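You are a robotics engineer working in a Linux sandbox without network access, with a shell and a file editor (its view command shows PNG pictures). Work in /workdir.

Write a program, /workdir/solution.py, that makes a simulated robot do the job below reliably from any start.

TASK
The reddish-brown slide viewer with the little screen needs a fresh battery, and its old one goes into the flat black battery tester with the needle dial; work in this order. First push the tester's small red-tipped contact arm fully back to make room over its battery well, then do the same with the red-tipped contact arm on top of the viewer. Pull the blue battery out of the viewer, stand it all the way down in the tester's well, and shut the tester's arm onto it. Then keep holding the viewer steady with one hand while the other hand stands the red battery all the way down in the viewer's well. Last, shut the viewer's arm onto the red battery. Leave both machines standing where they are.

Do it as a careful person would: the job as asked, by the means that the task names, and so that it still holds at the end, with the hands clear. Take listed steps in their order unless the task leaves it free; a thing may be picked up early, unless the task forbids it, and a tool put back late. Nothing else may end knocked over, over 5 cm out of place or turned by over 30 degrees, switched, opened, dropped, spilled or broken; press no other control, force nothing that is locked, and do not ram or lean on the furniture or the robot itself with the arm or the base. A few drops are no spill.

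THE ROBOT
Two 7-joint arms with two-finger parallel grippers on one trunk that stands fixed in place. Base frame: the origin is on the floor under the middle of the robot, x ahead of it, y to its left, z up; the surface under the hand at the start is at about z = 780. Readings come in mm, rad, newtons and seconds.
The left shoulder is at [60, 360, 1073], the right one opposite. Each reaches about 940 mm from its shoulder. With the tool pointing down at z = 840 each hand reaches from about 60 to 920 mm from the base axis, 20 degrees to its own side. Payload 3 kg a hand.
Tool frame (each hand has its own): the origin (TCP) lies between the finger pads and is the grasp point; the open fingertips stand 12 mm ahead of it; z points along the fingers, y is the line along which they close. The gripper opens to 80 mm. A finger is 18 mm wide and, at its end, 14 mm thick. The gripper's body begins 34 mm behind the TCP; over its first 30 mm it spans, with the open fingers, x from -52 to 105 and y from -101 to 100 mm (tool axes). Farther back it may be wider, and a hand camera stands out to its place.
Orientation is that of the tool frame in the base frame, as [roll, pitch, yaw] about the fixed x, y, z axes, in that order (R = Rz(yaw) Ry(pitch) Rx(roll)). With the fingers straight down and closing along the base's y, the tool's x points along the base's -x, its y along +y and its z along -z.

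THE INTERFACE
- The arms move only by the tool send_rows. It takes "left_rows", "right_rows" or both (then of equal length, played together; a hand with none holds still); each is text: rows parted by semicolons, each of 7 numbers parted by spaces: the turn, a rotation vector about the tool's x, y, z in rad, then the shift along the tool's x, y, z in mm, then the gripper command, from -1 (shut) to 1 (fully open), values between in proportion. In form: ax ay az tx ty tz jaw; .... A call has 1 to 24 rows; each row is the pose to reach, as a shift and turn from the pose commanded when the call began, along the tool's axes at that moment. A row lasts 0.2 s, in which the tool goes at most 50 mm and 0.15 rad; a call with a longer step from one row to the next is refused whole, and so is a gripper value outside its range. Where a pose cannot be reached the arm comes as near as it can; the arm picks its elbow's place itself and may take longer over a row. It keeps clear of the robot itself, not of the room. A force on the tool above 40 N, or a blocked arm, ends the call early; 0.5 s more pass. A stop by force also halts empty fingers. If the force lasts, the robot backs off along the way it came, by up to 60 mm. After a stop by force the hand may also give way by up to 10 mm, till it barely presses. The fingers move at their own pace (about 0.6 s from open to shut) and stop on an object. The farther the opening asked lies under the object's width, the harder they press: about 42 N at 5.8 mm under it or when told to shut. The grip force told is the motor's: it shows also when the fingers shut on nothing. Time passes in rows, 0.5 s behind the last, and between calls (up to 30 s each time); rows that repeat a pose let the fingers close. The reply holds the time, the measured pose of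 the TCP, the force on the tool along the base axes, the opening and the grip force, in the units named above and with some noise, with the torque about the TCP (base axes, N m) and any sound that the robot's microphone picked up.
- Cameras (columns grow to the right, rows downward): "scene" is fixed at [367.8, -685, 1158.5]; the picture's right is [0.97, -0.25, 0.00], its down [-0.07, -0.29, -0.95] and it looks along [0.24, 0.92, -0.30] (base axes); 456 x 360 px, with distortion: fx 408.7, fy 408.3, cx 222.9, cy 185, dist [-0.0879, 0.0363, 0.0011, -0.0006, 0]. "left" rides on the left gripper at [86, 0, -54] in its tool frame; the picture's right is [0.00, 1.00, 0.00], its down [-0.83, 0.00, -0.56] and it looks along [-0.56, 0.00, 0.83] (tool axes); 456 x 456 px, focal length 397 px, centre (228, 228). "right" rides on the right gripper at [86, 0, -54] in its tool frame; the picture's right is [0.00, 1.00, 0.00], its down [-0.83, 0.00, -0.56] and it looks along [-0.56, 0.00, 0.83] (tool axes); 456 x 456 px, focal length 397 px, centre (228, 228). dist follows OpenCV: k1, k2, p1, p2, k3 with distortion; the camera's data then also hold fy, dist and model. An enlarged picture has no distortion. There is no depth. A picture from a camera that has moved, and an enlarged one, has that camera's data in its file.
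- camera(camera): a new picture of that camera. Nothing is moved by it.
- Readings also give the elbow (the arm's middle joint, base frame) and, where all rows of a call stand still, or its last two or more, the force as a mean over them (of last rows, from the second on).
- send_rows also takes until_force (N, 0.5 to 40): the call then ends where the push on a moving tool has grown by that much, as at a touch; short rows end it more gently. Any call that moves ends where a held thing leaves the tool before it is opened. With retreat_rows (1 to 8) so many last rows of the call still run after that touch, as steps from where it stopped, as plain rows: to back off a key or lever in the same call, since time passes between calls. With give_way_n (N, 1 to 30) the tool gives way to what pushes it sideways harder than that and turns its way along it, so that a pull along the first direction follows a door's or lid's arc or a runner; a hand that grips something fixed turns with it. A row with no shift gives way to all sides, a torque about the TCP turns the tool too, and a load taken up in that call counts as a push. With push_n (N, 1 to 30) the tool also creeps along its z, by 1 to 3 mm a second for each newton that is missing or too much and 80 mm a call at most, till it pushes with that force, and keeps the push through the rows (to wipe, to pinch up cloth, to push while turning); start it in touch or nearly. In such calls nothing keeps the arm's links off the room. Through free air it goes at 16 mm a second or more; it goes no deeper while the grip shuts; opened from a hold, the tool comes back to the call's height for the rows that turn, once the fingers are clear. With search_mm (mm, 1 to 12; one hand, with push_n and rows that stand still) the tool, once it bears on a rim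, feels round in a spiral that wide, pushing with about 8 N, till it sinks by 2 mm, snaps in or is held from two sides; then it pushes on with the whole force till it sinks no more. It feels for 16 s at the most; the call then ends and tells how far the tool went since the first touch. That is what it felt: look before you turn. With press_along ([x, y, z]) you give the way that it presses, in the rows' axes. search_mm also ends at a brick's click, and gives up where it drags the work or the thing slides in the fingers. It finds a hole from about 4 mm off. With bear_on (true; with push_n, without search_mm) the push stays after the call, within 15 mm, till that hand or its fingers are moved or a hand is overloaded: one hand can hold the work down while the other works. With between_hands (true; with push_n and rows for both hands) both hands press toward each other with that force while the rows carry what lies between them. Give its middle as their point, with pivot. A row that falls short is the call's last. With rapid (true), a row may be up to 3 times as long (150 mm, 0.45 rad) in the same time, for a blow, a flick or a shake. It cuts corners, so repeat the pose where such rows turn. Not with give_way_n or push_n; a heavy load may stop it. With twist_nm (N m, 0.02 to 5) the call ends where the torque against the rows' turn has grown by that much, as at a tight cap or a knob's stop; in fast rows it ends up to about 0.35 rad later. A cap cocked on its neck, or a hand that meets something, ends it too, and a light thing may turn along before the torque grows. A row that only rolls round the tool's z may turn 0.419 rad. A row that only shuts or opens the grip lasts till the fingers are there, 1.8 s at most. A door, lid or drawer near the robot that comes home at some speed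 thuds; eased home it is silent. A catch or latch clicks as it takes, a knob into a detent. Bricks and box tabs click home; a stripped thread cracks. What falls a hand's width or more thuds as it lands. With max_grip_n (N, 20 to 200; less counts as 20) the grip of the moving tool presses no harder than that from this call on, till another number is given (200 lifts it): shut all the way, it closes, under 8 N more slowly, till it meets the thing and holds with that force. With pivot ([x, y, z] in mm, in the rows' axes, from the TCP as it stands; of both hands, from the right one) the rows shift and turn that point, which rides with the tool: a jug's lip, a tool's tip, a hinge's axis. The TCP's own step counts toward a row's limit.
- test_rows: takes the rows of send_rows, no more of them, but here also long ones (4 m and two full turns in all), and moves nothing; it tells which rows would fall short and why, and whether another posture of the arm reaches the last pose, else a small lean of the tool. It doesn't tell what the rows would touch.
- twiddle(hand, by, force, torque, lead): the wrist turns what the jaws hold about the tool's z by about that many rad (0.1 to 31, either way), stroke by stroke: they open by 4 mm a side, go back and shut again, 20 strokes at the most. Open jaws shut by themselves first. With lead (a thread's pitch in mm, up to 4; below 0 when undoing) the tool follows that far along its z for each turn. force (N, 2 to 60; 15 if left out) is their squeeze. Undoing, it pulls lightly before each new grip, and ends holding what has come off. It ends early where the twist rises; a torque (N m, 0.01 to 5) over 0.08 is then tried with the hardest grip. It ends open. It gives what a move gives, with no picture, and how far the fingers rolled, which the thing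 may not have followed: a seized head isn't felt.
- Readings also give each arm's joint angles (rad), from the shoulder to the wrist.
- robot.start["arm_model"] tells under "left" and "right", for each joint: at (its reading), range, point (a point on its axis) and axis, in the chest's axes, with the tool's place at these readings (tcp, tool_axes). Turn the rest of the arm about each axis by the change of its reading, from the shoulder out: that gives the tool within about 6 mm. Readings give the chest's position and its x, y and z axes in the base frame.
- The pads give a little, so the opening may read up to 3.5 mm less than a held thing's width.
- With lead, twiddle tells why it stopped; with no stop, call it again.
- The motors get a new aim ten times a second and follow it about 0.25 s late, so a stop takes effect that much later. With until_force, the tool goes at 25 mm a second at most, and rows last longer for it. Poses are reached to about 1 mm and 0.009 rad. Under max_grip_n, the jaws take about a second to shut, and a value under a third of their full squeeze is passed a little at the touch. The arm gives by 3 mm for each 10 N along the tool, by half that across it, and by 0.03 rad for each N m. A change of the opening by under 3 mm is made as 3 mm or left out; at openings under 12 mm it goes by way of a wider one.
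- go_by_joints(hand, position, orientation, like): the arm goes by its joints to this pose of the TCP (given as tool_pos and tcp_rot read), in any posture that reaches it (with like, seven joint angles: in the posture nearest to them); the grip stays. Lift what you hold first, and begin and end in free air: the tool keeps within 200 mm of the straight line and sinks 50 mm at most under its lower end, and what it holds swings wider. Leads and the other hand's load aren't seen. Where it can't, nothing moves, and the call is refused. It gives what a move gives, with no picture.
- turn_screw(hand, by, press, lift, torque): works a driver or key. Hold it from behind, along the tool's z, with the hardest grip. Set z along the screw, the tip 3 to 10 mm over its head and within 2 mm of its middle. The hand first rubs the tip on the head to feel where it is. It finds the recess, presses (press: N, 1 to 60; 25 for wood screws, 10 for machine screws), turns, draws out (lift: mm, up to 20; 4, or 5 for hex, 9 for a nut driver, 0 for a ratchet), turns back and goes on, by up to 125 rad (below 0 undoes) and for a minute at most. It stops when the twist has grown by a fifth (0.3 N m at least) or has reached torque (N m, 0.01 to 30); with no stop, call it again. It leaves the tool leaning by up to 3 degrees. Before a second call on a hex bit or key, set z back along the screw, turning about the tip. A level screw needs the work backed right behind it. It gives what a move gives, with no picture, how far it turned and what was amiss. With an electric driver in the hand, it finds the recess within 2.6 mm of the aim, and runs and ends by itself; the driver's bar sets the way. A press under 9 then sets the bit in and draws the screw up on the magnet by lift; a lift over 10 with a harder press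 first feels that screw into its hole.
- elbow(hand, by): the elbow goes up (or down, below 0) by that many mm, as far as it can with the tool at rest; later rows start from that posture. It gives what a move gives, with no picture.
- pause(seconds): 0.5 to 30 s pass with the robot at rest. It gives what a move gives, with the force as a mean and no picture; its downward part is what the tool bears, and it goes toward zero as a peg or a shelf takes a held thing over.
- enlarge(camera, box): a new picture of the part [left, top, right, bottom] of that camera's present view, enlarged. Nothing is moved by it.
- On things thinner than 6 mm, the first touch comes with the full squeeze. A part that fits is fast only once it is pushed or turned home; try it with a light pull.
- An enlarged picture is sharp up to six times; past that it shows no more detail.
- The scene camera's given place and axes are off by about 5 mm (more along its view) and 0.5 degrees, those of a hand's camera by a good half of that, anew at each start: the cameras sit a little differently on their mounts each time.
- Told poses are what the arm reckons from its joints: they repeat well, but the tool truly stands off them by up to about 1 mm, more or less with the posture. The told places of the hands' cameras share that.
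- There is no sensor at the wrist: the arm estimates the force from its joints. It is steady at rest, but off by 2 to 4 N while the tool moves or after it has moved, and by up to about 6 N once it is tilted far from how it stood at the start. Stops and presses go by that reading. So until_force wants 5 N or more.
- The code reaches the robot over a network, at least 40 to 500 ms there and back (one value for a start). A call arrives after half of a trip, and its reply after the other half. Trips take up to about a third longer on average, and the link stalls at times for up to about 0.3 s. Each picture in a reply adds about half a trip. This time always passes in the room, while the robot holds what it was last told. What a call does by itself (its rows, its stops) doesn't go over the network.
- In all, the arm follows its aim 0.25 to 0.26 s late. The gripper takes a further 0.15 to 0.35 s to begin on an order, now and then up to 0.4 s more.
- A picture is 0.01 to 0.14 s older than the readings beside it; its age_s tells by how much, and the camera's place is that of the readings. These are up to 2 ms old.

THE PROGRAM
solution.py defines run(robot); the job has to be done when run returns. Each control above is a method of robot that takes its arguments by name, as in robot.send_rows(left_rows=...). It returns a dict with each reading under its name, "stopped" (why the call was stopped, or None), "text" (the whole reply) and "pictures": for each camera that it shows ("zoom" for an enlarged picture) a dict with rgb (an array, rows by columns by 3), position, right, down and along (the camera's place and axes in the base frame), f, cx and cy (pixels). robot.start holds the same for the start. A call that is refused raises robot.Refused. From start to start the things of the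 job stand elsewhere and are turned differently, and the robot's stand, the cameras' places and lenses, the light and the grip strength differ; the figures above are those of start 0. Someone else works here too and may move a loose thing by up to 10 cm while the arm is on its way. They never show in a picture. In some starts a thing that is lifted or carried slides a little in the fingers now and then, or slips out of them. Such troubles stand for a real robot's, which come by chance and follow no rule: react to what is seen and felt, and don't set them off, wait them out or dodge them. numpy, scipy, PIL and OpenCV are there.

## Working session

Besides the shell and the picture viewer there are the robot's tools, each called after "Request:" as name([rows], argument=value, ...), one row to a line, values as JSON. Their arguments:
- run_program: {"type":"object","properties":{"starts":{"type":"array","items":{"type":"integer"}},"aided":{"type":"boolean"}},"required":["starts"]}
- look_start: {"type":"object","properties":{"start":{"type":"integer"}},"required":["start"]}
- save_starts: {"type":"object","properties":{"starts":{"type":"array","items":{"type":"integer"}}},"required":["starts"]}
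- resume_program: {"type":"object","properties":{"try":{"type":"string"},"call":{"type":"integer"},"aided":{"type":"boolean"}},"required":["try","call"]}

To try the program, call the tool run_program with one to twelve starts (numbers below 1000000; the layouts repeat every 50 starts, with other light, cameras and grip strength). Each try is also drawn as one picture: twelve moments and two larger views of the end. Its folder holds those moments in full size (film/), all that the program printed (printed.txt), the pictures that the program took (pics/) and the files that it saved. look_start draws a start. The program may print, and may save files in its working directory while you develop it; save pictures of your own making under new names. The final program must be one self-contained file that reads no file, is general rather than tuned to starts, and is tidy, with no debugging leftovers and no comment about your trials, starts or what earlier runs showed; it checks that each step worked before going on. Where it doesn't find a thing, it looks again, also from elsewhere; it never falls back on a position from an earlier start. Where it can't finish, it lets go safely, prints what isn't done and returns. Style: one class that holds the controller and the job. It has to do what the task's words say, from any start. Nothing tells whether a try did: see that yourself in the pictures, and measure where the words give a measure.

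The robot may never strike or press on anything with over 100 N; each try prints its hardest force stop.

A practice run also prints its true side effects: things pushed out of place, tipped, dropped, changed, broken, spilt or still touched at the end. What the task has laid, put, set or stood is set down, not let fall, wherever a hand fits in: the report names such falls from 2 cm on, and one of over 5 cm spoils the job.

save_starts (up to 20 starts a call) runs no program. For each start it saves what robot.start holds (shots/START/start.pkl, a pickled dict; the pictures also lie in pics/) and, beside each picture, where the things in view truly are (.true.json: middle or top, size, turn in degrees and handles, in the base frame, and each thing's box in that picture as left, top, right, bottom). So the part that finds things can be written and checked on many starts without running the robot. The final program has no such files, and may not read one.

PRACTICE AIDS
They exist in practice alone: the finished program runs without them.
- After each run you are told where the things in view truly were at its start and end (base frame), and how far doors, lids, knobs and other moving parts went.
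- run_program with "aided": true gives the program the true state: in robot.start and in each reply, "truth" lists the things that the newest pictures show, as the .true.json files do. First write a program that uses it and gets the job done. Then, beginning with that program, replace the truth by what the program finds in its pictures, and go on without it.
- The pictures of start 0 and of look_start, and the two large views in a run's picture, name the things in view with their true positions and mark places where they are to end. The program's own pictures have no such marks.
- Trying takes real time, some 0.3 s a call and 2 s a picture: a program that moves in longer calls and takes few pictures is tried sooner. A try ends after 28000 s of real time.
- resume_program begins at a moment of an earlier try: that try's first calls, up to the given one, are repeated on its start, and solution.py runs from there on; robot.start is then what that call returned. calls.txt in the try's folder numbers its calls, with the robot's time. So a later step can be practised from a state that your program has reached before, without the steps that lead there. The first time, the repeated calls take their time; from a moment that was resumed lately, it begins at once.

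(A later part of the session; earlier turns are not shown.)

```bash
cd /workdir && cat src/00_head.py src/10_kin.py
```

```text
"""Move a slide viewer's old battery into a battery tester and give the viewer a fresh one.

Lengths are in mm, angles in rad. Each machine has a frame of its own: the origin is on the table
under the middle of its well, X runs along the hinge of its contact arm, away from its body, and Y
points to the post that carries the arm.
"""
import cv2
import numpy as np
from scipy.ndimage import gaussian_filter1d
from scipy.spatial.transform import Rotation

UP = np.array([0.0, 0.0, 1.0])
HANDS = ("left", "right")
OTHER = {"left": "right", "right": "left"}
SIDE = {"left": 1, "right": -1}
TABLE = 780.0

# The machines in their own frames: boxes round body and control, heights of the top and of the well's floor.
BODY = {"tester": ((-105, -45, 0), (25, 35, 40)), "viewer": ((-105, -60, 0), (23, 25, 75))}
CONTROL = {"tester": ((-83, -39, 40), (-41, -11, 52)), "viewer": ((-20, -88, 16), (20, -60, 56))}
TOP = {"tester": 40.0, "viewer": 75.0}
FLOOR = {"tester": 15.0, "viewer": 45.0}

# The contact arms; places on them are given in the axes of arm_axes, from the hinge.
POST_Y = 20.4
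ARM_SHUT, ARM_OPEN = np.radians(1.8), np.radians(100)
TIP_NEAR, TIP_FAR = 28.0, 41.5
TIP_CORNERS = np.array([(x, y, z) for x in (-8, 8) for y in (28, 41) for z in (-0.4, 3.8)])
ARM_SURFACE = np.array([(x, y, 5) for x in range(-8, 9) for y in np.linspace(TIP_NEAR, TIP_FAR, 14)]
                       + [(x, y, 2) for x in (-5, 0, 5) for y in range(8, 28, 3)])

# The batteries; heights count from the foot.
CELL_RADIUS, CELL_LENGTH = 13.0, 50.0
LABEL_FOOT, LABEL_HEAD, CAP = 1.55, 35.6, 47.3
LABEL_RADIUS, CAP_RADIUS = 12.8, 12.2

# The hands, and how they take a battery: grips are (lean, spin) as in attitude.
FINGER_END = np.array([(x, y, 12.0) for x in (-9, 9) for y in (-14, 14)])
CAMERA_PLACE, CAMERA_TILT = np.array([86.0, 0.0, -54.0]), 0.598
HOLD_FORCE = 16.0
CELL_GAP = 38.0
GRIP_HEIGHT = 45.5
GRIPS = np.array([(lean, spin) for lean in (0.03, 0.15, 0.3, 0.45, 0.6) for spin in (np.pi, 0)])
# For a lying battery: ranges of (skew, lean, half turns of spin, height on it, cost), and how many to draw from each.
LYING_GRIPS = [((-0.5, 0.86, 1, 43, 0), (0.5, 0.92, 1, 43, 0), 100),
               ((-0.5, 0.4, 0, 40, 12), (0.5, 0.5, 0, 40, 12), 100),
               ((-1.6, -0.9, 0, 25, 50), (1.6, 0.9, 1, 25, 50), 600)]
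NUDGES = [(0, 0, 0), (0, 1.3, 0), (0, -1.3, 0), (1.3, 0, 0), (-1.3, 0, 0), (0, 2.6, 0), (0, -2.6, 0)]

# A tint weighs the red, green and blue of a picture; marks are rectangles a little above a machine's top.
BRIGHT, SILVER = np.full(3, 1 / 3), np.array([-0.7, 0, 1])
TINT = {"red": np.array([1.0, -1, 0]), "blue": np.array([-1.0, 0, 1])}
VIVID = {"red": 0.4, "blue": 0.25}
PAINT = {"tester": -BRIGHT, "viewer": np.array([1.0, -2, 1])}
WELL_MARKS = [((-14.5, -14.5), (14.5, 14.5), 0, -BRIGHT), ((-9.1, -21.3), (9.1, -15), 0.35, BRIGHT)]
MARKS = {"tester": WELL_MARKS + [((-96.7, -5.7), (-26.8, 28.4), 0.3, BRIGHT),
                                 ((-89.5, 19.4), (-33.8, 24.8), 0.3, -BRIGHT)],
         "viewer": WELL_MARKS + [((-91, -3.3), (-35.9, 3.3), 0, -BRIGHT)]}
GRID = 2.5
UNSEEN = dict(shown=0, share=0.0)
# Places (camera, x, y) from above which the whole table is searched.
LOOKOUTS = [("right", 590, -190), ("left", 590, 140), ("right", 440, -330), ("left", 440, 260), ("right", 450, -30),
            ("right", 700, -300), ("left", 700, 30), ("right", 540, -500), ("left", 600, 400)]


def about_z(angle):
    return Rotation.from_euler("z", angle).as_matrix()


def attitude(heading, lean, spin):
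    """Tool axes, fingers down, wrist leaning toward heading; spin 0 puts the camera on that side."""
    angles = np.stack(np.broadcast_arrays(heading, np.pi + lean, np.pi + spin), -1)
    return Rotation.from_euler("ZYZ", angles.reshape(-1, 3)).as_matrix().reshape(angles.shape[:-1] + (3, 3))


def combinations(*values):
    """Every combination of the given values, one a row."""
    return np.stack(np.meshgrid(*values, indexing="ij"), -1).reshape(-1, len(values))


def grip_offset(turns):
    """From the TCP to the foot of a standing battery held by its head; a leaning hand stands back a little."""
    forward = turns[..., 2] * [1, 1, 0]
    return 8 * forward - GRIP_HEIGHT * UP


def from_above(places):
    """For each place a path that comes straight down on it."""
    return places[:, None] + np.outer([85, 40, 0], UP)


def hinge(name):
    return np.array([0.0, POST_Y, FLOOR[name] + CELL_LENGTH])


def arm_axes(angle):
    """Rows: along the hinge, along the contact arm, and the way it opens (machine frame)."""
    return np.array([[1, 0, 0], [0, -np.cos(angle), np.sin(angle)], [0, np.sin(angle), np.cos(angle)]])


def ball_gaps(centres, radii, others, other_radii):
    """Least gap between each set of balls in centres (..., n, 3) and all the other balls."""
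    middle = others.reshape(-1, 3).mean(0)
    a, b = (centres - middle).astype("f4"), (others.reshape(-1, 3) - middle).astype("f4")
    squares = a.reshape(-1, 3) @ (-2 * b.T)
    squares += (b * b).sum(1)
    squares += (a * a).sum(-1).reshape(-1, 1)
    spans = np.sqrt(np.maximum(squares, 0, out=squares), out=squares)
    spans -= np.resize(other_radii, len(b)).astype("f4")
    return (spans.min(1).reshape(a.shape[:-1]) - radii).min(-1)


def cheapest(ways):
    return sorted(ways, key=lambda way: way["cost"])


def favour(ways, others):
    """The ways, of which those are made dear that share their hand and grip with none of the others."""
    shared = {(way["hand"], *way["grip"]) for way in others}
    return [dict(way, cost=way["cost"] + 40 * ((way["hand"], *way["grip"]) not in shared)) for way in ways]


def divided(corners, counts):
    """Points that divide each side of a line through the corners into so many parts."""
    sides = [np.linspace(a, b, count, endpoint=False) for a, b, count in zip(corners, corners[1:], counts)]
    return np.vstack(sides + [corners[-1]])


def strokes(corners, tint, spacing=None):
    """A line through the corners as strokes (start, end, tint); the tint is stronger on their left."""
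    if spacing:
        corners = divided(corners, np.ceil(np.linalg.norm(np.diff(corners, axis=0), axis=1) / spacing).astype(int))
    return np.stack([corners[:-1], corners[1:], np.tile(tint, (len(corners) - 1, 1))], 1)


def placed(figure, origin, axes):
    return np.concatenate([origin + figure[:, :2] @ axes.T, figure[:, 2:]], 1)


def top_figure(name, spacing):
    """The outlines of the marks on a machine's top, in its own frame."""
    return np.vstack([strokes([(a, b, z), (c, b, z), (c, d, z), (a, d, z), (a, b, z)] + TOP[name] * UP, tint, spacing)
                      for (a, b), (c, d), z, tint in MARKS[name]])


def cell_axes(pose):
    """A battery's pose is (x, y, z of its middle, heading, tilt); the third of these axes points to its head."""
    return Rotation.from_euler("ZY", pose[3:]).as_matrix()


def cell_pose(foot, axis):
    return np.r_[foot + axis * CELL_LENGTH / 2, np.arctan2(axis[1], axis[0]), np.arccos(np.clip(axis[2], -1, 1))]


def cell_ends(pose):
    """A battery's foot and the direction to its head."""
    axis = cell_axes(pose)[:, 2]
    return pose[:3] - axis * CELL_LENGTH / 2, axis


def cell_figure(colour, pose, eye):
    """The outlines of a battery's label and silver head as seen from eye."""
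    axes, foot = cell_axes(pose), cell_ends(pose)[0]
    x, y, z = (eye - foot) @ axes
    half = np.arccos(min(CELL_RADIUS / np.hypot(x, y), 0.99))
    far = 2 * np.pi - half if z > CAP else -half

    def line(corners, counts, tint):
        angle, height = divided(corners, counts).T
        angle, radius = angle + np.arctan2(y, x), np.interp(height, (LABEL_HEAD, CAP), (LABEL_RADIUS, CAP_RADIUS))
        return strokes(np.c_[radius * np.cos(angle), radius * np.sin(angle), height], tint)

    label = [(-half, LABEL_FOOT), (half, LABEL_FOOT), (half, LABEL_HEAD), (-half, LABEL_HEAD), (-half, LABEL_FOOT)]
    head = [(half, LABEL_HEAD), (half, CAP), (far, CAP), (far, LABEL_HEAD)]
    return placed(np.vstack([line(label, (14, 10, 14, 10), TINT[colour]), line(head, (3, 14, 3), SILVER)]), foot, axes)


def sample(image, pixels):
    maps = pixels.reshape(-1, pixels.shape[-2], 2).astype("f4")
    colours = cv2.remap(image, maps, None, cv2.INTER_LINEAR, borderMode=cv2.BORDER_REPLICATE)
    return colours.reshape(pixels.shape[:-1] + (3,))


def across(ends):
    """Middles of strokes in a picture, and the directions to their left."""
    way = ends[..., 1, :] - ends[..., 0, :]
    return ends.mean(-2), way[..., ::-1] * [1, -1] / (np.linalg.norm(way, axis=-1, keepdims=True) + 1e-9)


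def solve(misfits, trust, values, prior, spread, tolerance):
    """Robust least squares: values within about spread of prior at which the misfits, in pixels, vanish."""
    for _ in range(5):
        now = misfits(values)
        slopes = np.stack([(misfits(values + 1e-3 * step) - now) * 1e3 for step in np.diag(spread)])
        weighted = slopes * trust / (1 + (now / tolerance) ** 2) ** 2
        pull = weighted @ now + (values - prior) / np.maximum(spread, 1e-6)
        values = values - spread * np.linalg.solve(weighted @ slopes.T + np.eye(len(values)), pull)
    return values


def trusted(fit, shown, share=0.55):
    return fit["shown"] >= shown and fit["share"] >= share


class BatterySwap:
    """The controller of both arms and the job that they do.

    A way is a plan for one hand: fixed tool axes (turn), TCP places (path), the posture at its start, the balls
    that the arm fills along it, and a cost. A carried battery is kept as its foot and axis in the tool frame.
    """

    def __init__(self, robot):
        self.robot = robot
        self.state = robot.start
        self.random = np.random.default_rng(1)
        self.chain = {hand: self.read_chain(hand) for hand in HANDS}
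        self.aim = {hand: self.tool(hand) for hand in HANDS}
        self.jaw = {hand: 1.0 for hand in HANDS}
        self.rest = {hand: self.reach(hand, np.array([[380, 470 * SIDE[hand], 1080]]),
                                      attitude([np.pi], 0, 0))[0][0] for hand in HANDS}
        self.mount = {hand: np.zeros(6) for hand in HANDS}
        self.machine = {}
        self.angle = {"tester": 0.0, "viewer": ARM_SHUT}
        self.loaded = {"tester": None, "viewer": "blue"}
        self.loose = {}
        self.carried = {hand: None for hand in HANDS}
        self.holding = None

    # ---------------------------------------------------------------- kinematics

    def read_chain(self, hand):
        model = self.state["arm_model"][hand]
        axes, origin = np.array(self.state["chest axes"]), np.array(self.state["chest position"])
        axis = np.array(model["axis"]) @ axes
        axis /= np.linalg.norm(axis, axis=1, keepdims=True)
        limits = np.array(model["range"]) + [0.16, -0.16]
        limits[3, 0] = 0.62
        return dict(at=np.array(model["at"]), low=limits[:, 0], high=limits[:, 1], axis=axis,
                    cross=np.cross(np.eye(3), axis[:, None]), point=np.array(model["point"]) @ axes + origin,
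                    tcp=np.array(model["tcp"]) @ axes + origin,
                    tool=Rotation.from_matrix((np.array(model["tool_axes"]) @ axes).T).as_matrix())

    def forward(self, hand, joints):
        """Points and axes of the joints, the TCP and the tool axes for postures (n, 7)."""
        chain = self.chain[hand]
        turn, shift, points, axes = np.eye(3)[None], np.zeros((len(joints), 3)), [], []
        for j, cross in enumerate(chain["cross"]):
            points.append(turn @ chain["point"][j] + shift)
            angle = (joints[:, j] - chain["at"][j])[:, None, None]
            turn = turn @ (np.eye(3) + np.sin(angle) * cross + (1 - np.cos(angle)) * (cross @ cross))
            axes.append(turn @ chain["axis"][j])
            shift = points[-1] - turn @ chain["point"][j]
        return np.stack(points, 1), np.stack(axes, 1), turn @ chain["tcp"] + shift, turn @ chain["tool"]

    def reach(self, hand, places, turns, joints=None, variety=0.0):
        """Postures for n tool poses, and which of the poses they attain; variety scatters elbow and wrist."""
        chain = self.chain[hand]
        if joints is None:
            way = places - chain["point"][0]
            joints = np.tile([0, 0.4, 0, 1.7, 0, 1.0, 0], (len(places), 1))
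            joints[:, 0] = -SIDE[hand] * np.arctan2(way[:, 1], way[:, 0])
            swivel, roll = variety * self.random.normal(size=(2, len(places)))
            joints += np.outer(swivel, [-0.8, 0, 1, 0, 0, 0, 0]) + np.outer(roll, [0, 0, 0, 0, 2, 0, 0])
            _, axes, _, tool = self.forward(hand, joints)
            rest = tool.transpose(0, 2, 1) @ turns
            roll = np.arctan2(rest[:, 1, 0] - rest[:, 0, 1], rest[:, 0, 0] + rest[:, 1, 1])
            middle = (chain["low"][6] + chain["high"][6]) / 2
            roll *= np.sum(axes[:, 6] * tool[:, :, 2], 1)
            joints[:, 6] = (roll - middle + np.pi) % (2 * np.pi) + middle - np.pi
        joints, busy = np.clip(joints, chain["low"], chain["high"]), np.arange(len(places))
        for _ in range(25):
            if not len(busy):
                break
            points, axes, tcp, tool = self.forward(hand, joints[busy])
            twist = Rotation.from_matrix(turns[busy] @ tool.transpose(0, 2, 1)).as_rotvec()
            error = np.hstack([(places[busy] - tcp) / 300, twist])
            motion = np.concatenate([np.cross(axes, tcp[:, None] - points) / 300, axes], 2)
            step = motion @ np.linalg.solve(motion.transpose(0, 2, 1) @ motion + 0.002 * np.eye(6), error[..., None])
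            step = step[..., 0] * np.minimum(1, 0.4 / (np.abs(step).max(1) + 1e-9))
            short = np.abs(error).max(1) > 0.002
            busy = busy[short]
            joints[busy] = np.clip(joints[busy] + step[short], chain["low"], chain["high"])
        return joints, ~np.isin(np.arange(len(places)), busy)

    # ---------------------------------------------------------------- clearances

    def balls(self, hand, joints, gap=0.0, load=None):
        """Balls that cover the arm at postures (n, 7); the first eight are the fingers and their load."""
        side = SIDE[hand]
        finger = ((7, 3, 11), (12, -14, 12), (16, -27, 12))
        parts = [(0, k * (gap / 2 + y), z, r) for k in (-1, 1) for y, z, r in finger]
        parts += [(*(load[0] + load[1] * along), 16) if load else (0, 0, 0, 5) for along in (12, 36)]
        parts += [(x, y, -42, 9) for x in (-11, 11) for y in np.linspace(-92, 92, 12)]
        parts += [(0, y, z, 24) for y in np.linspace(-80, 80, 7) for z in (-59, -84)]
        parts += [(-40, y, z, 14) for y in (-6, 6) for z in (-55, -74)]
        parts += [(45, 0, -84, 12), (65, 0, -75, 12), (92, 0, -64, 26)]
        parts += [(0, side * 64, -130, 31), (0, -side * 76, -114, 26)]
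        parts += [(0, 0, z, r) for z, r in ((-125, 47), (-160, 50), (-200, 52), (-245, 52))]
        parts = np.array(parts, float)
        points, axes, tcp, tool = self.forward(hand, joints)
        shoulder, upper, elbow, wrist = points[:, 0], points[:, 2], points[:, 3], points[:, 4]
        along, aside = side * axes[:, 4], -side * axes[:, 5]
        links = [(wrist + along * a + aside * b, r) for a, b, r in (
            (0, 0, 62), (0, 45, 62), (0, 92, 60), (70, 80, 48), (130, 65, 48), (190, 35, 55), (250, 0, 62),
            (310, 0, 65), (370, 0, 65))]
        links += [(elbow + axes[:, 3] * k, 66) for k in (-50, 50)]
        links += [(shoulder + (upper - shoulder) * k, 70) for k in (0.3, 0.6, 0.9)]
        centres = np.concatenate([parts[:, :3] @ tool.transpose(0, 2, 1) + tcp[:, None],
                                  np.stack([centre for centre, _ in links], 1)], 1)
        return centres, np.r_[parts[:, 3], [radius for _, radius in links]]

    def present_balls(self, hand, joints=None):
        joints = self.joints(hand)[None] if joints is None else joints
        return self.balls(hand, joints, self.state[hand + "_gripper_width"], self.carried[hand])

    def frame(self, name):
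        return self.machine[name][:3], about_z(self.machine[name][3])

    def boxes(self):
        """What stands on the table, as (owner, part, origin, axes, low corner, high corner)."""
        found = []
        for name in self.machine:
            origin, axes = self.frame(name)
            pivot = hinge(name)
            parts = {"body": BODY[name], "control": CONTROL[name], "post": ((-9, 17, 0), (9, 24, pivot[2] + 4))}
            if self.loaded[name]:
                parts["cell"] = ((-13, -13, 0), (13, 13, pivot[2]))
            found += [(name, part, origin, axes, *corners) for part, corners in parts.items()]
            found.append((name, "arm", origin + axes @ pivot, axes @ arm_axes(self.angle[name]).T,
                          (-8, 0, 0), (8, TIP_FAR, 6)))
        return found + [(colour, "cell", pose[:3], cell_axes(pose), (-15, -15, -25), (15, 15, 27))
                        for colour, pose in self.loose.items()]

    def hand_boxes(self, hand):
        """The hand's fingers and their load, in the same form."""
        (tcp, turn), half = self.tool(hand), self.state[hand + "_gripper_width"] / 2
        found = [(hand, "finger", tcp, turn, (-10, y - 7, -25), (10, y + 7, 13)) for y in (-half - 8, half + 8)]
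        if self.carried[hand]:
            foot, axis = np.array(self.carried[hand]) @ turn.T
            axes = cell_axes(cell_pose(foot, axis))
            found.append((hand, "cell", tcp + foot, axes, (-13, -13, 0), (13, 13, CELL_LENGTH)))
        return found

    def room_gaps(self, centres, radii, touched=lambda owner, part: False):
        """Least gap to the room for each set of balls; the fingers may meet the parts that touched names.

        The back and the ends of the table count as higher, for the other things that stand there.
        """
        crowded = np.interp(centres[..., 0] + radii / 2, [770, 785, 850, 860, 920, 960], [0, 55, 55, 85, 85, 260])
        crowded = np.maximum(crowded, np.interp(np.abs(centres[..., 1]), [400, 440], [0, 35]))
        gaps = centres[..., 2] - TABLE - crowded
        if touched("table", "top"):
            gaps[..., :8] = np.inf
        gaps = np.minimum(gaps, np.hypot(centres[..., 0], centres[..., 1]) - 130)
        for owner, part, origin, axes, low, high in self.boxes():
            first = 8 if touched(owner, part) else 0
            local = (centres[..., first:, :] - origin) @ axes
            outside = np.linalg.norm(local - np.clip(local, low, high), axis=-1)
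            gaps[..., first:] = np.minimum(gaps[..., first:], outside)
        return (gaps - radii).min(-1)
```

```bash
cd /workdir && cat src/20_plan.py src/30_move.py
```

```text
    # ---------------------------------------------------------------- planning

    def feasible(self, hand, turns, paths, costs, touched, variety, gap=0.0, **notes):
        """The ways (fixed tool axes, a path that starts in free air) that the hand can follow, cheapest first."""
        keep, joints, postures, balls = np.arange(len(turns)), None, [], []
        rooms = np.full(len(turns), np.inf)
        for k in range(paths.shape[1]):
            joints, good = self.reach(hand, paths[keep, k], turns[keep], joints, variety)
            centres, radii = self.balls(hand, joints, gap)
            rooms = np.minimum(rooms, self.room_gaps(centres, radii, touched))
            good &= rooms > 2
            postures, balls = [p[good] for p in postures + [joints]], [b[good] for b in balls + [centres]]
            keep, joints, rooms = keep[good], joints[good], rooms[good]
        chain = self.chain[hand]
        slack = np.min([np.minimum(p - chain["low"], chain["high"] - p).min(1) for p in postures], 0)
        costs = (costs[keep] + 0.5 * np.maximum(12 - rooms, 0) + 25 * np.maximum(0.2 - slack, 0)
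                 + 2 * joints[:, 2] ** 2 + joints[:, 4] ** 2)
        return [dict(hand=hand, turn=turns[keep[i]], path=paths[keep[i]], joints=postures[0][i], cost=costs[i],
                     balls=np.stack([b[i] for b in balls]), radii=radii,
                     **{key: values[keep[i]] for key, values in notes.items()}) for i in np.argsort(costs)]

    def nearby(self, ways):
        """The ways, made dearer by how far their arm has to go to reach them."""
        return [dict(way, cost=way["cost"] + np.abs(way["joints"] - self.joints(way["hand"])).sum()) for way in ways]

    def ways_to_hold(self, name, hand, effort):
        """Ways to press the shut fingertips on a free patch of the machine's top; a well tilted hand is steadiest."""
        origin, axes = self.frame(name)
        low, high = np.array(BODY[name], float)[:, :2]
        spots = np.clip(self.random.uniform(low, high, (3000 * effort, 2)), low + 11, high - 11)
        slot = (name == "viewer") & (np.abs(spots[:, 1]) < 8)
        spots = spots[~slot & ((spots[:, 0] < -35) | (spots[:, 1] < -35))]
        heading, lean = self.random.uniform((0, 0.15), (2 * np.pi, 1.35), (len(spots), 2)).T
        turns = attitude(heading, lean, self.random.choice([0, np.pi], len(spots)))
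        edge = 12 * turns[:, :, 2] - 9 * turns[:, :, 0] * np.sign(turns[:, 2:, 0])
        places = origin + np.c_[spots, np.full(len(spots), TOP[name])] @ axes.T - edge
        costs = np.interp(lean, (0.8, 0.98, 1.35), (10, 2, 4)) + 0.06 * np.abs(spots - (low + high) / 2).sum(1)
        ways = self.feasible(hand, turns, np.stack([places + 50 * UP, places], 1), costs,
                             lambda owner, part: (owner, part) == (name, "body"), 0.2 * effort ** 0.7)
        return [dict(way, name=name) for way in ways]

    def push_place(self, name, turn, angle, anchor, spot, opening):
        """TCP at which the shut fingertips meet the arm, their anchor over spot (all in the machine frame)."""
        axes = arm_axes(angle)
        away = axes[2] * (-1 if opening else 1)
        place = hinge(name) + np.r_[spot, 0] @ axes - anchor
        surface = ARM_SURFACE * [1, 1, 0 if opening else 1] + [0, 0, 0.5]
        starts, way = (hinge(name) + surface @ axes - place) @ turn, away @ turn + 1e-9
        bounds = (np.array([[-9, -14, -12], [9, 14, 12]])[:, None] - starts) / way
        enter, leave = bounds.min(0).max(1), bounds.max(0).min(1)
        return place - away * enter[enter < leave].min()

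    def opening_path(self, name, turn):
        """TCP places that bring a fingertip corner under the arm's tip and carry it back to its stop."""
        corners = FINGER_END @ turn.T
        anchor = corners[np.argmax(corners[:, 1] + corners[:, 2])]
        outward = -turn[:, 2] * [1, 1, 0] / np.hypot(*turn[:2, 2])
        bearing = np.degrees(np.arctan2(outward[0], -outward[1]))
        offset = np.interp(abs(bearing), [0, 20, 45, 70, 90], [14, 9, 6.5, 4.5, 3])
        sweep = []
        for angle in np.linspace(self.angle[name], ARM_OPEN + 0.06, 10):
            deeper = 3 * np.clip(angle / 0.4, 0, 1)
            spot = (np.sign(bearing) * (offset - deeper), 36 - deeper)
            sweep.append(self.push_place(name, turn, angle, anchor, spot, True))
        entry = sweep[0] - 6 * arm_axes(self.angle[name])[2]
        entry[2] = max(entry[2], TOP[name] + 3 - corners[:, 2].min())
        aside = entry + 14 * outward
        return np.array([aside + 65 * UP - 15 * turn[:, 2], aside, entry] + sweep[1:])

    def shutting_path(self, name, turn):
        """TCP places that bring the fingertips behind the arm and carry it down onto the battery."""
        corners = FINGER_END @ turn.T
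        weights = np.exp(-(corners[:, 1] + corners[:, 2]) / 4)
        anchor = weights @ corners / weights.sum()
        sweep = [self.push_place(name, turn, angle, anchor, (0, 32 + 3 * np.cos(angle)), False)
                 for angle in np.linspace(self.angle[name], ARM_SHUT, 10)]
        behind = sweep[0] + 7 * arm_axes(self.angle[name])[2]
        return np.array([behind + 50 * UP, behind + 20 * UP, behind] + sweep[1:])

    def ways_to_swing(self, name, opening, effort):
        """Ways for either hand to push the contact arm open or shut."""
        origin, axes = self.frame(name)
        leans = (0.45, 1.05) if opening else (0.03, 0.7)
        bearing, lean = self.random.uniform((-2.1, leans[0]), (2.1, leans[1]), (100 * effort, 2)).T
        spin = self.random.choice([0, np.pi], len(lean))
        local = attitude(bearing - np.pi / 2, lean, spin)
        make = self.opening_path if opening else self.shutting_path
        paths = origin + np.array([make(name, turn) for turn in local]) @ axes.T
        costs = 4 * (spin == 0) + 8 * np.abs(lean - (0.7 if opening else 0.25))
        return [way for hand in HANDS for way in self.feasible(
            hand, axes @ local, paths[:, [0, 1, 2, 5, 8, 11]], costs,
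            lambda owner, part: owner == name and part != "control", 0.15 * effort ** 0.7)]

    def ways_at_well(self, name, effort):
        """Ways to have the fingers round the head of a battery that stands in the well; the carried one, if any."""
        origin, axes = self.frame(name)
        carrier, grips = self.carrier(), GRIPS
        if carrier:
            foot, axis = self.carried[carrier]
            if -foot @ axis < GRIP_HEIGHT - 4:
                return []
            lean = np.arctan2(axis[0], -axis[2])
            grips = np.array([(lean, np.pi), (-lean, 0)])
        grips = np.tile(grips, (90 * effort // len(grips), 1))
        lean, spin = grips.T
        skew = self.random.uniform(-0.44, 0.44, len(grips))
        turns = axes @ attitude(skew - np.pi / 2, lean, spin)
        places = origin + FLOOR[name] * UP - (turns @ foot if carrier else grip_offset(turns))
        costs = 25 * skew ** 2 + 8 * np.abs(lean - 0.25) + 2 * (spin == 0)
        ways = [way for hand in ([carrier] if carrier else HANDS) for way in self.feasible(
            hand, turns, from_above(places), costs, lambda owner, part: owner == name and part != "control",
            0.15 * effort ** 0.7, CELL_GAP, grip=grips)]
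        return self.nearby(ways) if carrier else ways

    def ways_to_pick(self, colour, effort):
        """Ways to grip a loose battery: by its head if it stands, else so that it can be stood up or at least moved."""
        pose = self.loose[colour]
        foot, axis = cell_ends(pose)
        if axis[2] > 0.5:
            grips = np.tile(GRIPS, (40 * effort, 1))
            turns = attitude(self.random.uniform(0, 2 * np.pi, len(grips)), *grips.T)
            places, costs = foot - grip_offset(turns), np.zeros(len(grips))
            gaps = self.random.choice([40, 56], len(grips))
        else:
            skew, lean, spin, along, costs = np.vstack([self.random.uniform(low, high, (count * effort, 5))
                                                        for low, high, count in LYING_GRIPS]).T
            grips = np.c_[lean, np.pi * np.round(spin)]
            turns, places = attitude(pose[3] + skew, *grips.T), foot + np.outer(along, axis) + 4 * UP
            costs = costs + 30 * np.sin(2 * skew) ** 2 + 15 * np.abs(skew)
            askew = np.abs(skew) + self.random.uniform(0, 0.3, len(skew))
            gaps = np.array([40, 56, 72])[np.digitize(askew, (0.2, 0.75))]
        ways = []
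        for gap in np.unique(gaps):
            mine = gaps == gap
            ways += [dict(way, gap=gap) for hand in HANDS for way in self.feasible(
                hand, turns[mine], from_above(places[mine]), costs[mine] + 6 * (gap == 40),
                lambda owner, part: owner in (colour, "table"), 0.1 * effort, gap, grip=grips[mine])]
        return ways

    def ways_to_set_down(self, hand):
        """Ways to put the carried battery on a free patch of the table, upright if the grip allows it."""
        foot, axis = self.carried[hand]
        x, y, heading, lying = self.random.uniform((450, -250, 0, 0), (620, 250, 2 * np.pi, 1), (700, 4)).T
        lying, lean = (lying < 0.3) | (abs(axis[1]) > 0.5), np.arctan2(axis[0], -axis[2])
        turns = attitude(heading, (lean - np.copysign(np.pi / 2, lean) * lying) * (abs(axis[1]) < 0.5), np.pi)
        spots = np.c_[x, y, TABLE + CELL_RADIUS * lying]
        room = self.room_gaps(spots[:, None], np.zeros(1), lambda owner, part: owner == "table")
        costs = 0.02 * np.abs(y) + 0.3 * np.maximum(120 - room, 0) + lying * (50 + 8 * (turns @ axis)[:, 0])
        return cheapest(self.nearby(self.feasible(hand, turns, from_above(spots - turns @ foot), costs,
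                                                  lambda owner, part: owner == "table", 0.15, 72, lying=lying)))

    def pair_up(self, name, ways_for):
        """The best of the ways together with a hold of the other hand that leaves it room, or (None, None)."""
        best, chosen = np.inf, (None, None)
        for effort in (1, 5):
            holds = {}
            for way in cheapest(ways_for(effort)):
                if way["cost"] >= best:
                    break
                hand = OTHER[way["hand"]]
                if hand not in holds:
                    holds[hand] = self.ways_to_hold(name, hand, effort) + [self.holding] * self.holds(hand, name)
                options = [hold for hold in holds[hand] if hold["cost"] + way["cost"] < best]
                if not options:
                    continue
                centres, radii = np.stack([hold["balls"][-1] for hold in options]), options[0]["radii"]
                near = np.flatnonzero(ball_gaps(centres[:, ::4], radii[::4], way["balls"][-1], way["radii"]) > 8)
                for i, gap in zip(near, ball_gaps(centres[near], radii, way["balls"], way["radii"])):
                    cost = way["cost"] + options[i]["cost"] + max(28 - gap, 0)
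                    if gap > 8 and cost < best:
                        best, chosen = cost, (way, options[i])
            if best < 22:
                break
        return chosen

    # ---------------------------------------------------------------- moving

    def tool(self, hand):
        return (np.array(self.state[hand + "_tool_pos"], float),
                Rotation.from_euler("xyz", self.state[hand + "_tcp_rot"]).as_matrix())

    def joints(self, hand):
        return np.array(self.state[hand + "_joint angles"], float)

    def carrier(self):
        return next((hand for hand in HANDS if self.carried[hand]), None)

    def holds(self, hand, name=None):
        """Whether the hand bears on a machine, or on the one named."""
        return bool(self.holding) and self.holding["hand"] == hand and name in (None, self.holding["name"])

    def settle_aim(self, hand, reply, place, turn):
        """Keep track of the commanded pose, from which the next rows count. True if the hand got there."""
        self.state = reply
        for side in HANDS:
            if reply[side + "_gripper_width"] < 1.5 * CELL_RADIUS:
                self.carried[side] = None
        reached, axes = self.tool(hand)
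        twist = Rotation.from_matrix(axes.T @ turn).magnitude()
        arrived = not reply["stopped"] and np.linalg.norm(reached - place) < 2.5 and twist < 0.03
        self.aim[hand] = (place, turn) if arrived else (reached, axes)
        return arrived

    def follow(self, hand, places, step=40.0, jaw=None, linger=0, **options):
        """Move through the places in straight lines, at most step mm a row. True if the hand got there."""
        start, turn = self.aim[hand]
        self.jaw[hand] = self.jaw[hand] if jaw is None else jaw
        points = [start]
        for place, most in zip(places, np.resize(step, len(places))):
            count = max(1, int(np.ceil(np.linalg.norm(place - points[-1]) / most)))
            points += list(np.linspace(points[-1], place, count + 1)[1:])
        points = points[1:] + [points[-1]] * linger
        for first in range(0, len(points), 24):
            start, axes = self.aim[hand]
            part = points[first:first + 24]
            twist = Rotation.from_matrix(axes.T @ turn).as_rotvec()
            rows = ";".join(" ".join(f"{value:.4f}" for value in (*twist, *((point - start) @ axes), self.jaw[hand]))
                            for point in part)
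            arrived = self.settle_aim(hand, self.robot.send_rows(**{hand + "_rows": rows}, **options), part[-1], turn)
            if self.state["stopped"]:
                return False
        return arrived

    def rise(self, hand, height):
        """Take the tool straight up to a height, slowly at first."""
        place = self.aim[hand][0]
        lift = max(height - place[2], 0)
        return self.follow(hand, place + np.outer([0.4, 1], UP) * lift, step=[9, 25])

    def set_jaw(self, hand, gap):
        if self.jaw[hand] != gap / 40 - 1:
            self.follow(hand, [], jaw=gap / 40 - 1, linger=1)

    def gaps(self, hand, postures):
        """For each posture, the gap to the room and the gap to the other arm."""
        centres, radii = self.present_balls(hand, postures)
        return np.c_[self.room_gaps(centres, radii), ball_gaps(centres, radii, *self.present_balls(OTHER[hand]))]

    def lifted(self, hand, joints, lifts):
        """The postures with the tool so much higher."""
        _, _, places, turns = self.forward(hand, joints)
        return self.reach(hand, places + np.outer(lifts, UP), turns, joints)[0]

    def route(self, hand, goal):
        """Postures to pass on a free way to the goal posture, or None: straight there, in an arch, or round about."""
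        ends = np.array([self.joints(hand), goal])
        end_gaps = self.gaps(hand, ends)
        if end_gaps[1].min() < 1:
            return None

        def free_part(a, b):
            postures = np.linspace(a, b, 3 + int(np.abs(b - a).max() / 0.05))
            from_ends = np.abs(postures[:, None] - ends).max(2)[..., None]
            wanted = np.minimum(28, (end_gaps - 3 + 25 * from_ends).min(1))
            free = np.r_[True, (self.gaps(hand, postures) > wanted).all(1)[1:], False]
            return postures[free.argmin() - 1], free[:-1].all()

        arches = ([ends[0], *self.lifted(hand, ends, [lift, lift]), goal] for lift in (0, 40, 80, 130))
        passed = next((arch for arch in arches if all(free_part(a, b)[1] for a, b in zip(arch, arch[1:]))), None)
        passed, stops = passed or self.detour(hand, ends, free_part), []
        while len(passed) > 1:
            last = next(i for i in range(len(passed) - 1, 0, -1) if i == 1 or free_part(passed[0], passed[i])[1])
            passed = passed[last:]
            stops.append(passed[0])
        return stops or None

    def detour(self, hand, ends, free_part):
        """Postures that join the two ends, if any are found; a random tree grows from each till they meet."""
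        chain, trees = self.chain[hand], ([[ends[0]]], [[ends[1]]])

        def grow(tree, target):
            branch = min(tree, key=lambda branch: np.linalg.norm(branch[-1] - target))
            posture, arrived = free_part(branch[-1], target)
            if arrived or np.abs(posture - branch[-1]).max() > 0:
                tree.append(branch + [posture])
            return arrived

        for turn in range(500):
            near, far = trees[turn % 2], trees[1 - turn % 2]
            tip = near[self.random.integers(len(near))][-1]
            target = tip + self.random.uniform(0, 0.6) * (self.rest[hand] - tip) + self.random.normal(0, 0.15, 7)
            grow(near, np.clip(target, chain["low"], chain["high"]))
            if grow(far, near[-1][-1]):
                return trees[0][-1] + trees[1][-1][::-1]
        return []

    def hop(self, hand, goal, pose=None):
        """Go to the posture straight in joint space; by halves if the tool would stray or the robot refuses."""
        start = self.joints(hand)
        _, _, places, turns = self.forward(hand, np.linspace(start, goal, 11))
        stray = np.linalg.norm(places - np.linspace(places[0], places[-1], 11), axis=1).max()
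        if stray < 170 and places[:, 2].min() > places[[0, -1], 2].min() - 35:
            place, turn = pose or (places[-1], turns[-1])
            try:
                reply = self.robot.go_by_joints(hand=hand, position=place.tolist(), like=goal.tolist(),
                                                orientation=Rotation.from_matrix(turn).as_euler("xyz").tolist())
                return self.settle_aim(hand, reply, place, turn)
            except self.robot.Refused:
                if np.abs(goal - start).max() < 0.5:
                    return False
        return self.hop(hand, (start + goal) / 2) and self.hop(hand, goal, pose)

    def go(self, hand, goal, pose=None):
        stops = self.route(hand, goal)
        return stops is not None and all(self.hop(hand, stop) for stop in stops[:-1]) and self.hop(hand, goal, pose)

    def park(self, hand):
        """Take the arm to its own side, the other one first if that one bars the way."""
        if np.abs(self.joints(hand) - self.rest[hand]).max() < 0.2 or self.go(hand, self.rest[hand]):
            return True
        other = OTHER[hand]
        return not self.holds(other) and self.go(other, self.rest[other]) and self.go(hand, self.rest[hand])

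    def take_up(self, way):
        """Bring the hand to the start of a way; an idle other arm that is near or in the way is sent aside."""
        hand, other, pose = way["hand"], OTHER[way["hand"]], (way["path"][0], way["turn"])
        gap = ball_gaps(way["balls"], way["radii"], *self.present_balls(other)).min()
        if self.holds(other):
            return self.go(hand, way["joints"], pose)
        if self.carried[other]:
            roomy = gap > 6
        else:
            roomy = min(gap, self.gaps(hand, np.linspace(self.joints(hand), way["joints"], 10))[1:, 1].min()) > 30
        return roomy and self.go(hand, way["joints"], pose) or self.park(other) and self.go(hand, way["joints"], pose)

    def hold(self, way):
        """Press one hand's fingertips on a machine's top and leave them bearing on it."""
        hand, name = way["hand"], way["name"]
        self.set_jaw(hand, 0)
        spot = way["path"][-1] - self.machine[name][:3]
        if not (self.take_up(way) and self.check_machine(self.view(hand), name)):
            return False
        spot = spot + self.machine[name][:3]
        self.holding = dict(way, cost=0)
        self.follow(hand, [spot + 20 * UP], step=30)
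        self.follow(hand, [spot + 5 * UP, spot - 5 * UP], step=[5, 1.5], until_force=7)
        if abs(self.tool(hand)[0][2] - spot[2]) > 3.5:
            return False
        self.follow(hand, [], linger=4, push_n=HOLD_FORCE, bear_on=True, press_along=(-way["turn"][2]).tolist())
        self.holding["balls"] = self.present_balls(hand)[0]
        return self.still_held()

    def still_held(self):
        return bool(self.holding) and self.state[self.holding["hand"] + "_wrist_force"][2] > 0.4 * HOLD_FORCE

    def let_go(self):
        """Lift the hand that bears on a machine, as far as the other arm leaves room."""
        if self.holding:
            hand, self.holding = self.holding["hand"], None
            self.aim[hand], lifts = self.tool(hand), np.array([20, 30, 40, 50])
            gaps = self.gaps(hand, self.lifted(hand, np.tile(self.joints(hand), (4, 1)), lifts))[:, 1]
            self.rise(hand, self.aim[hand][0][2] + lifts[np.argmax(np.minimum(gaps, 12) + lifts / 100)])
```

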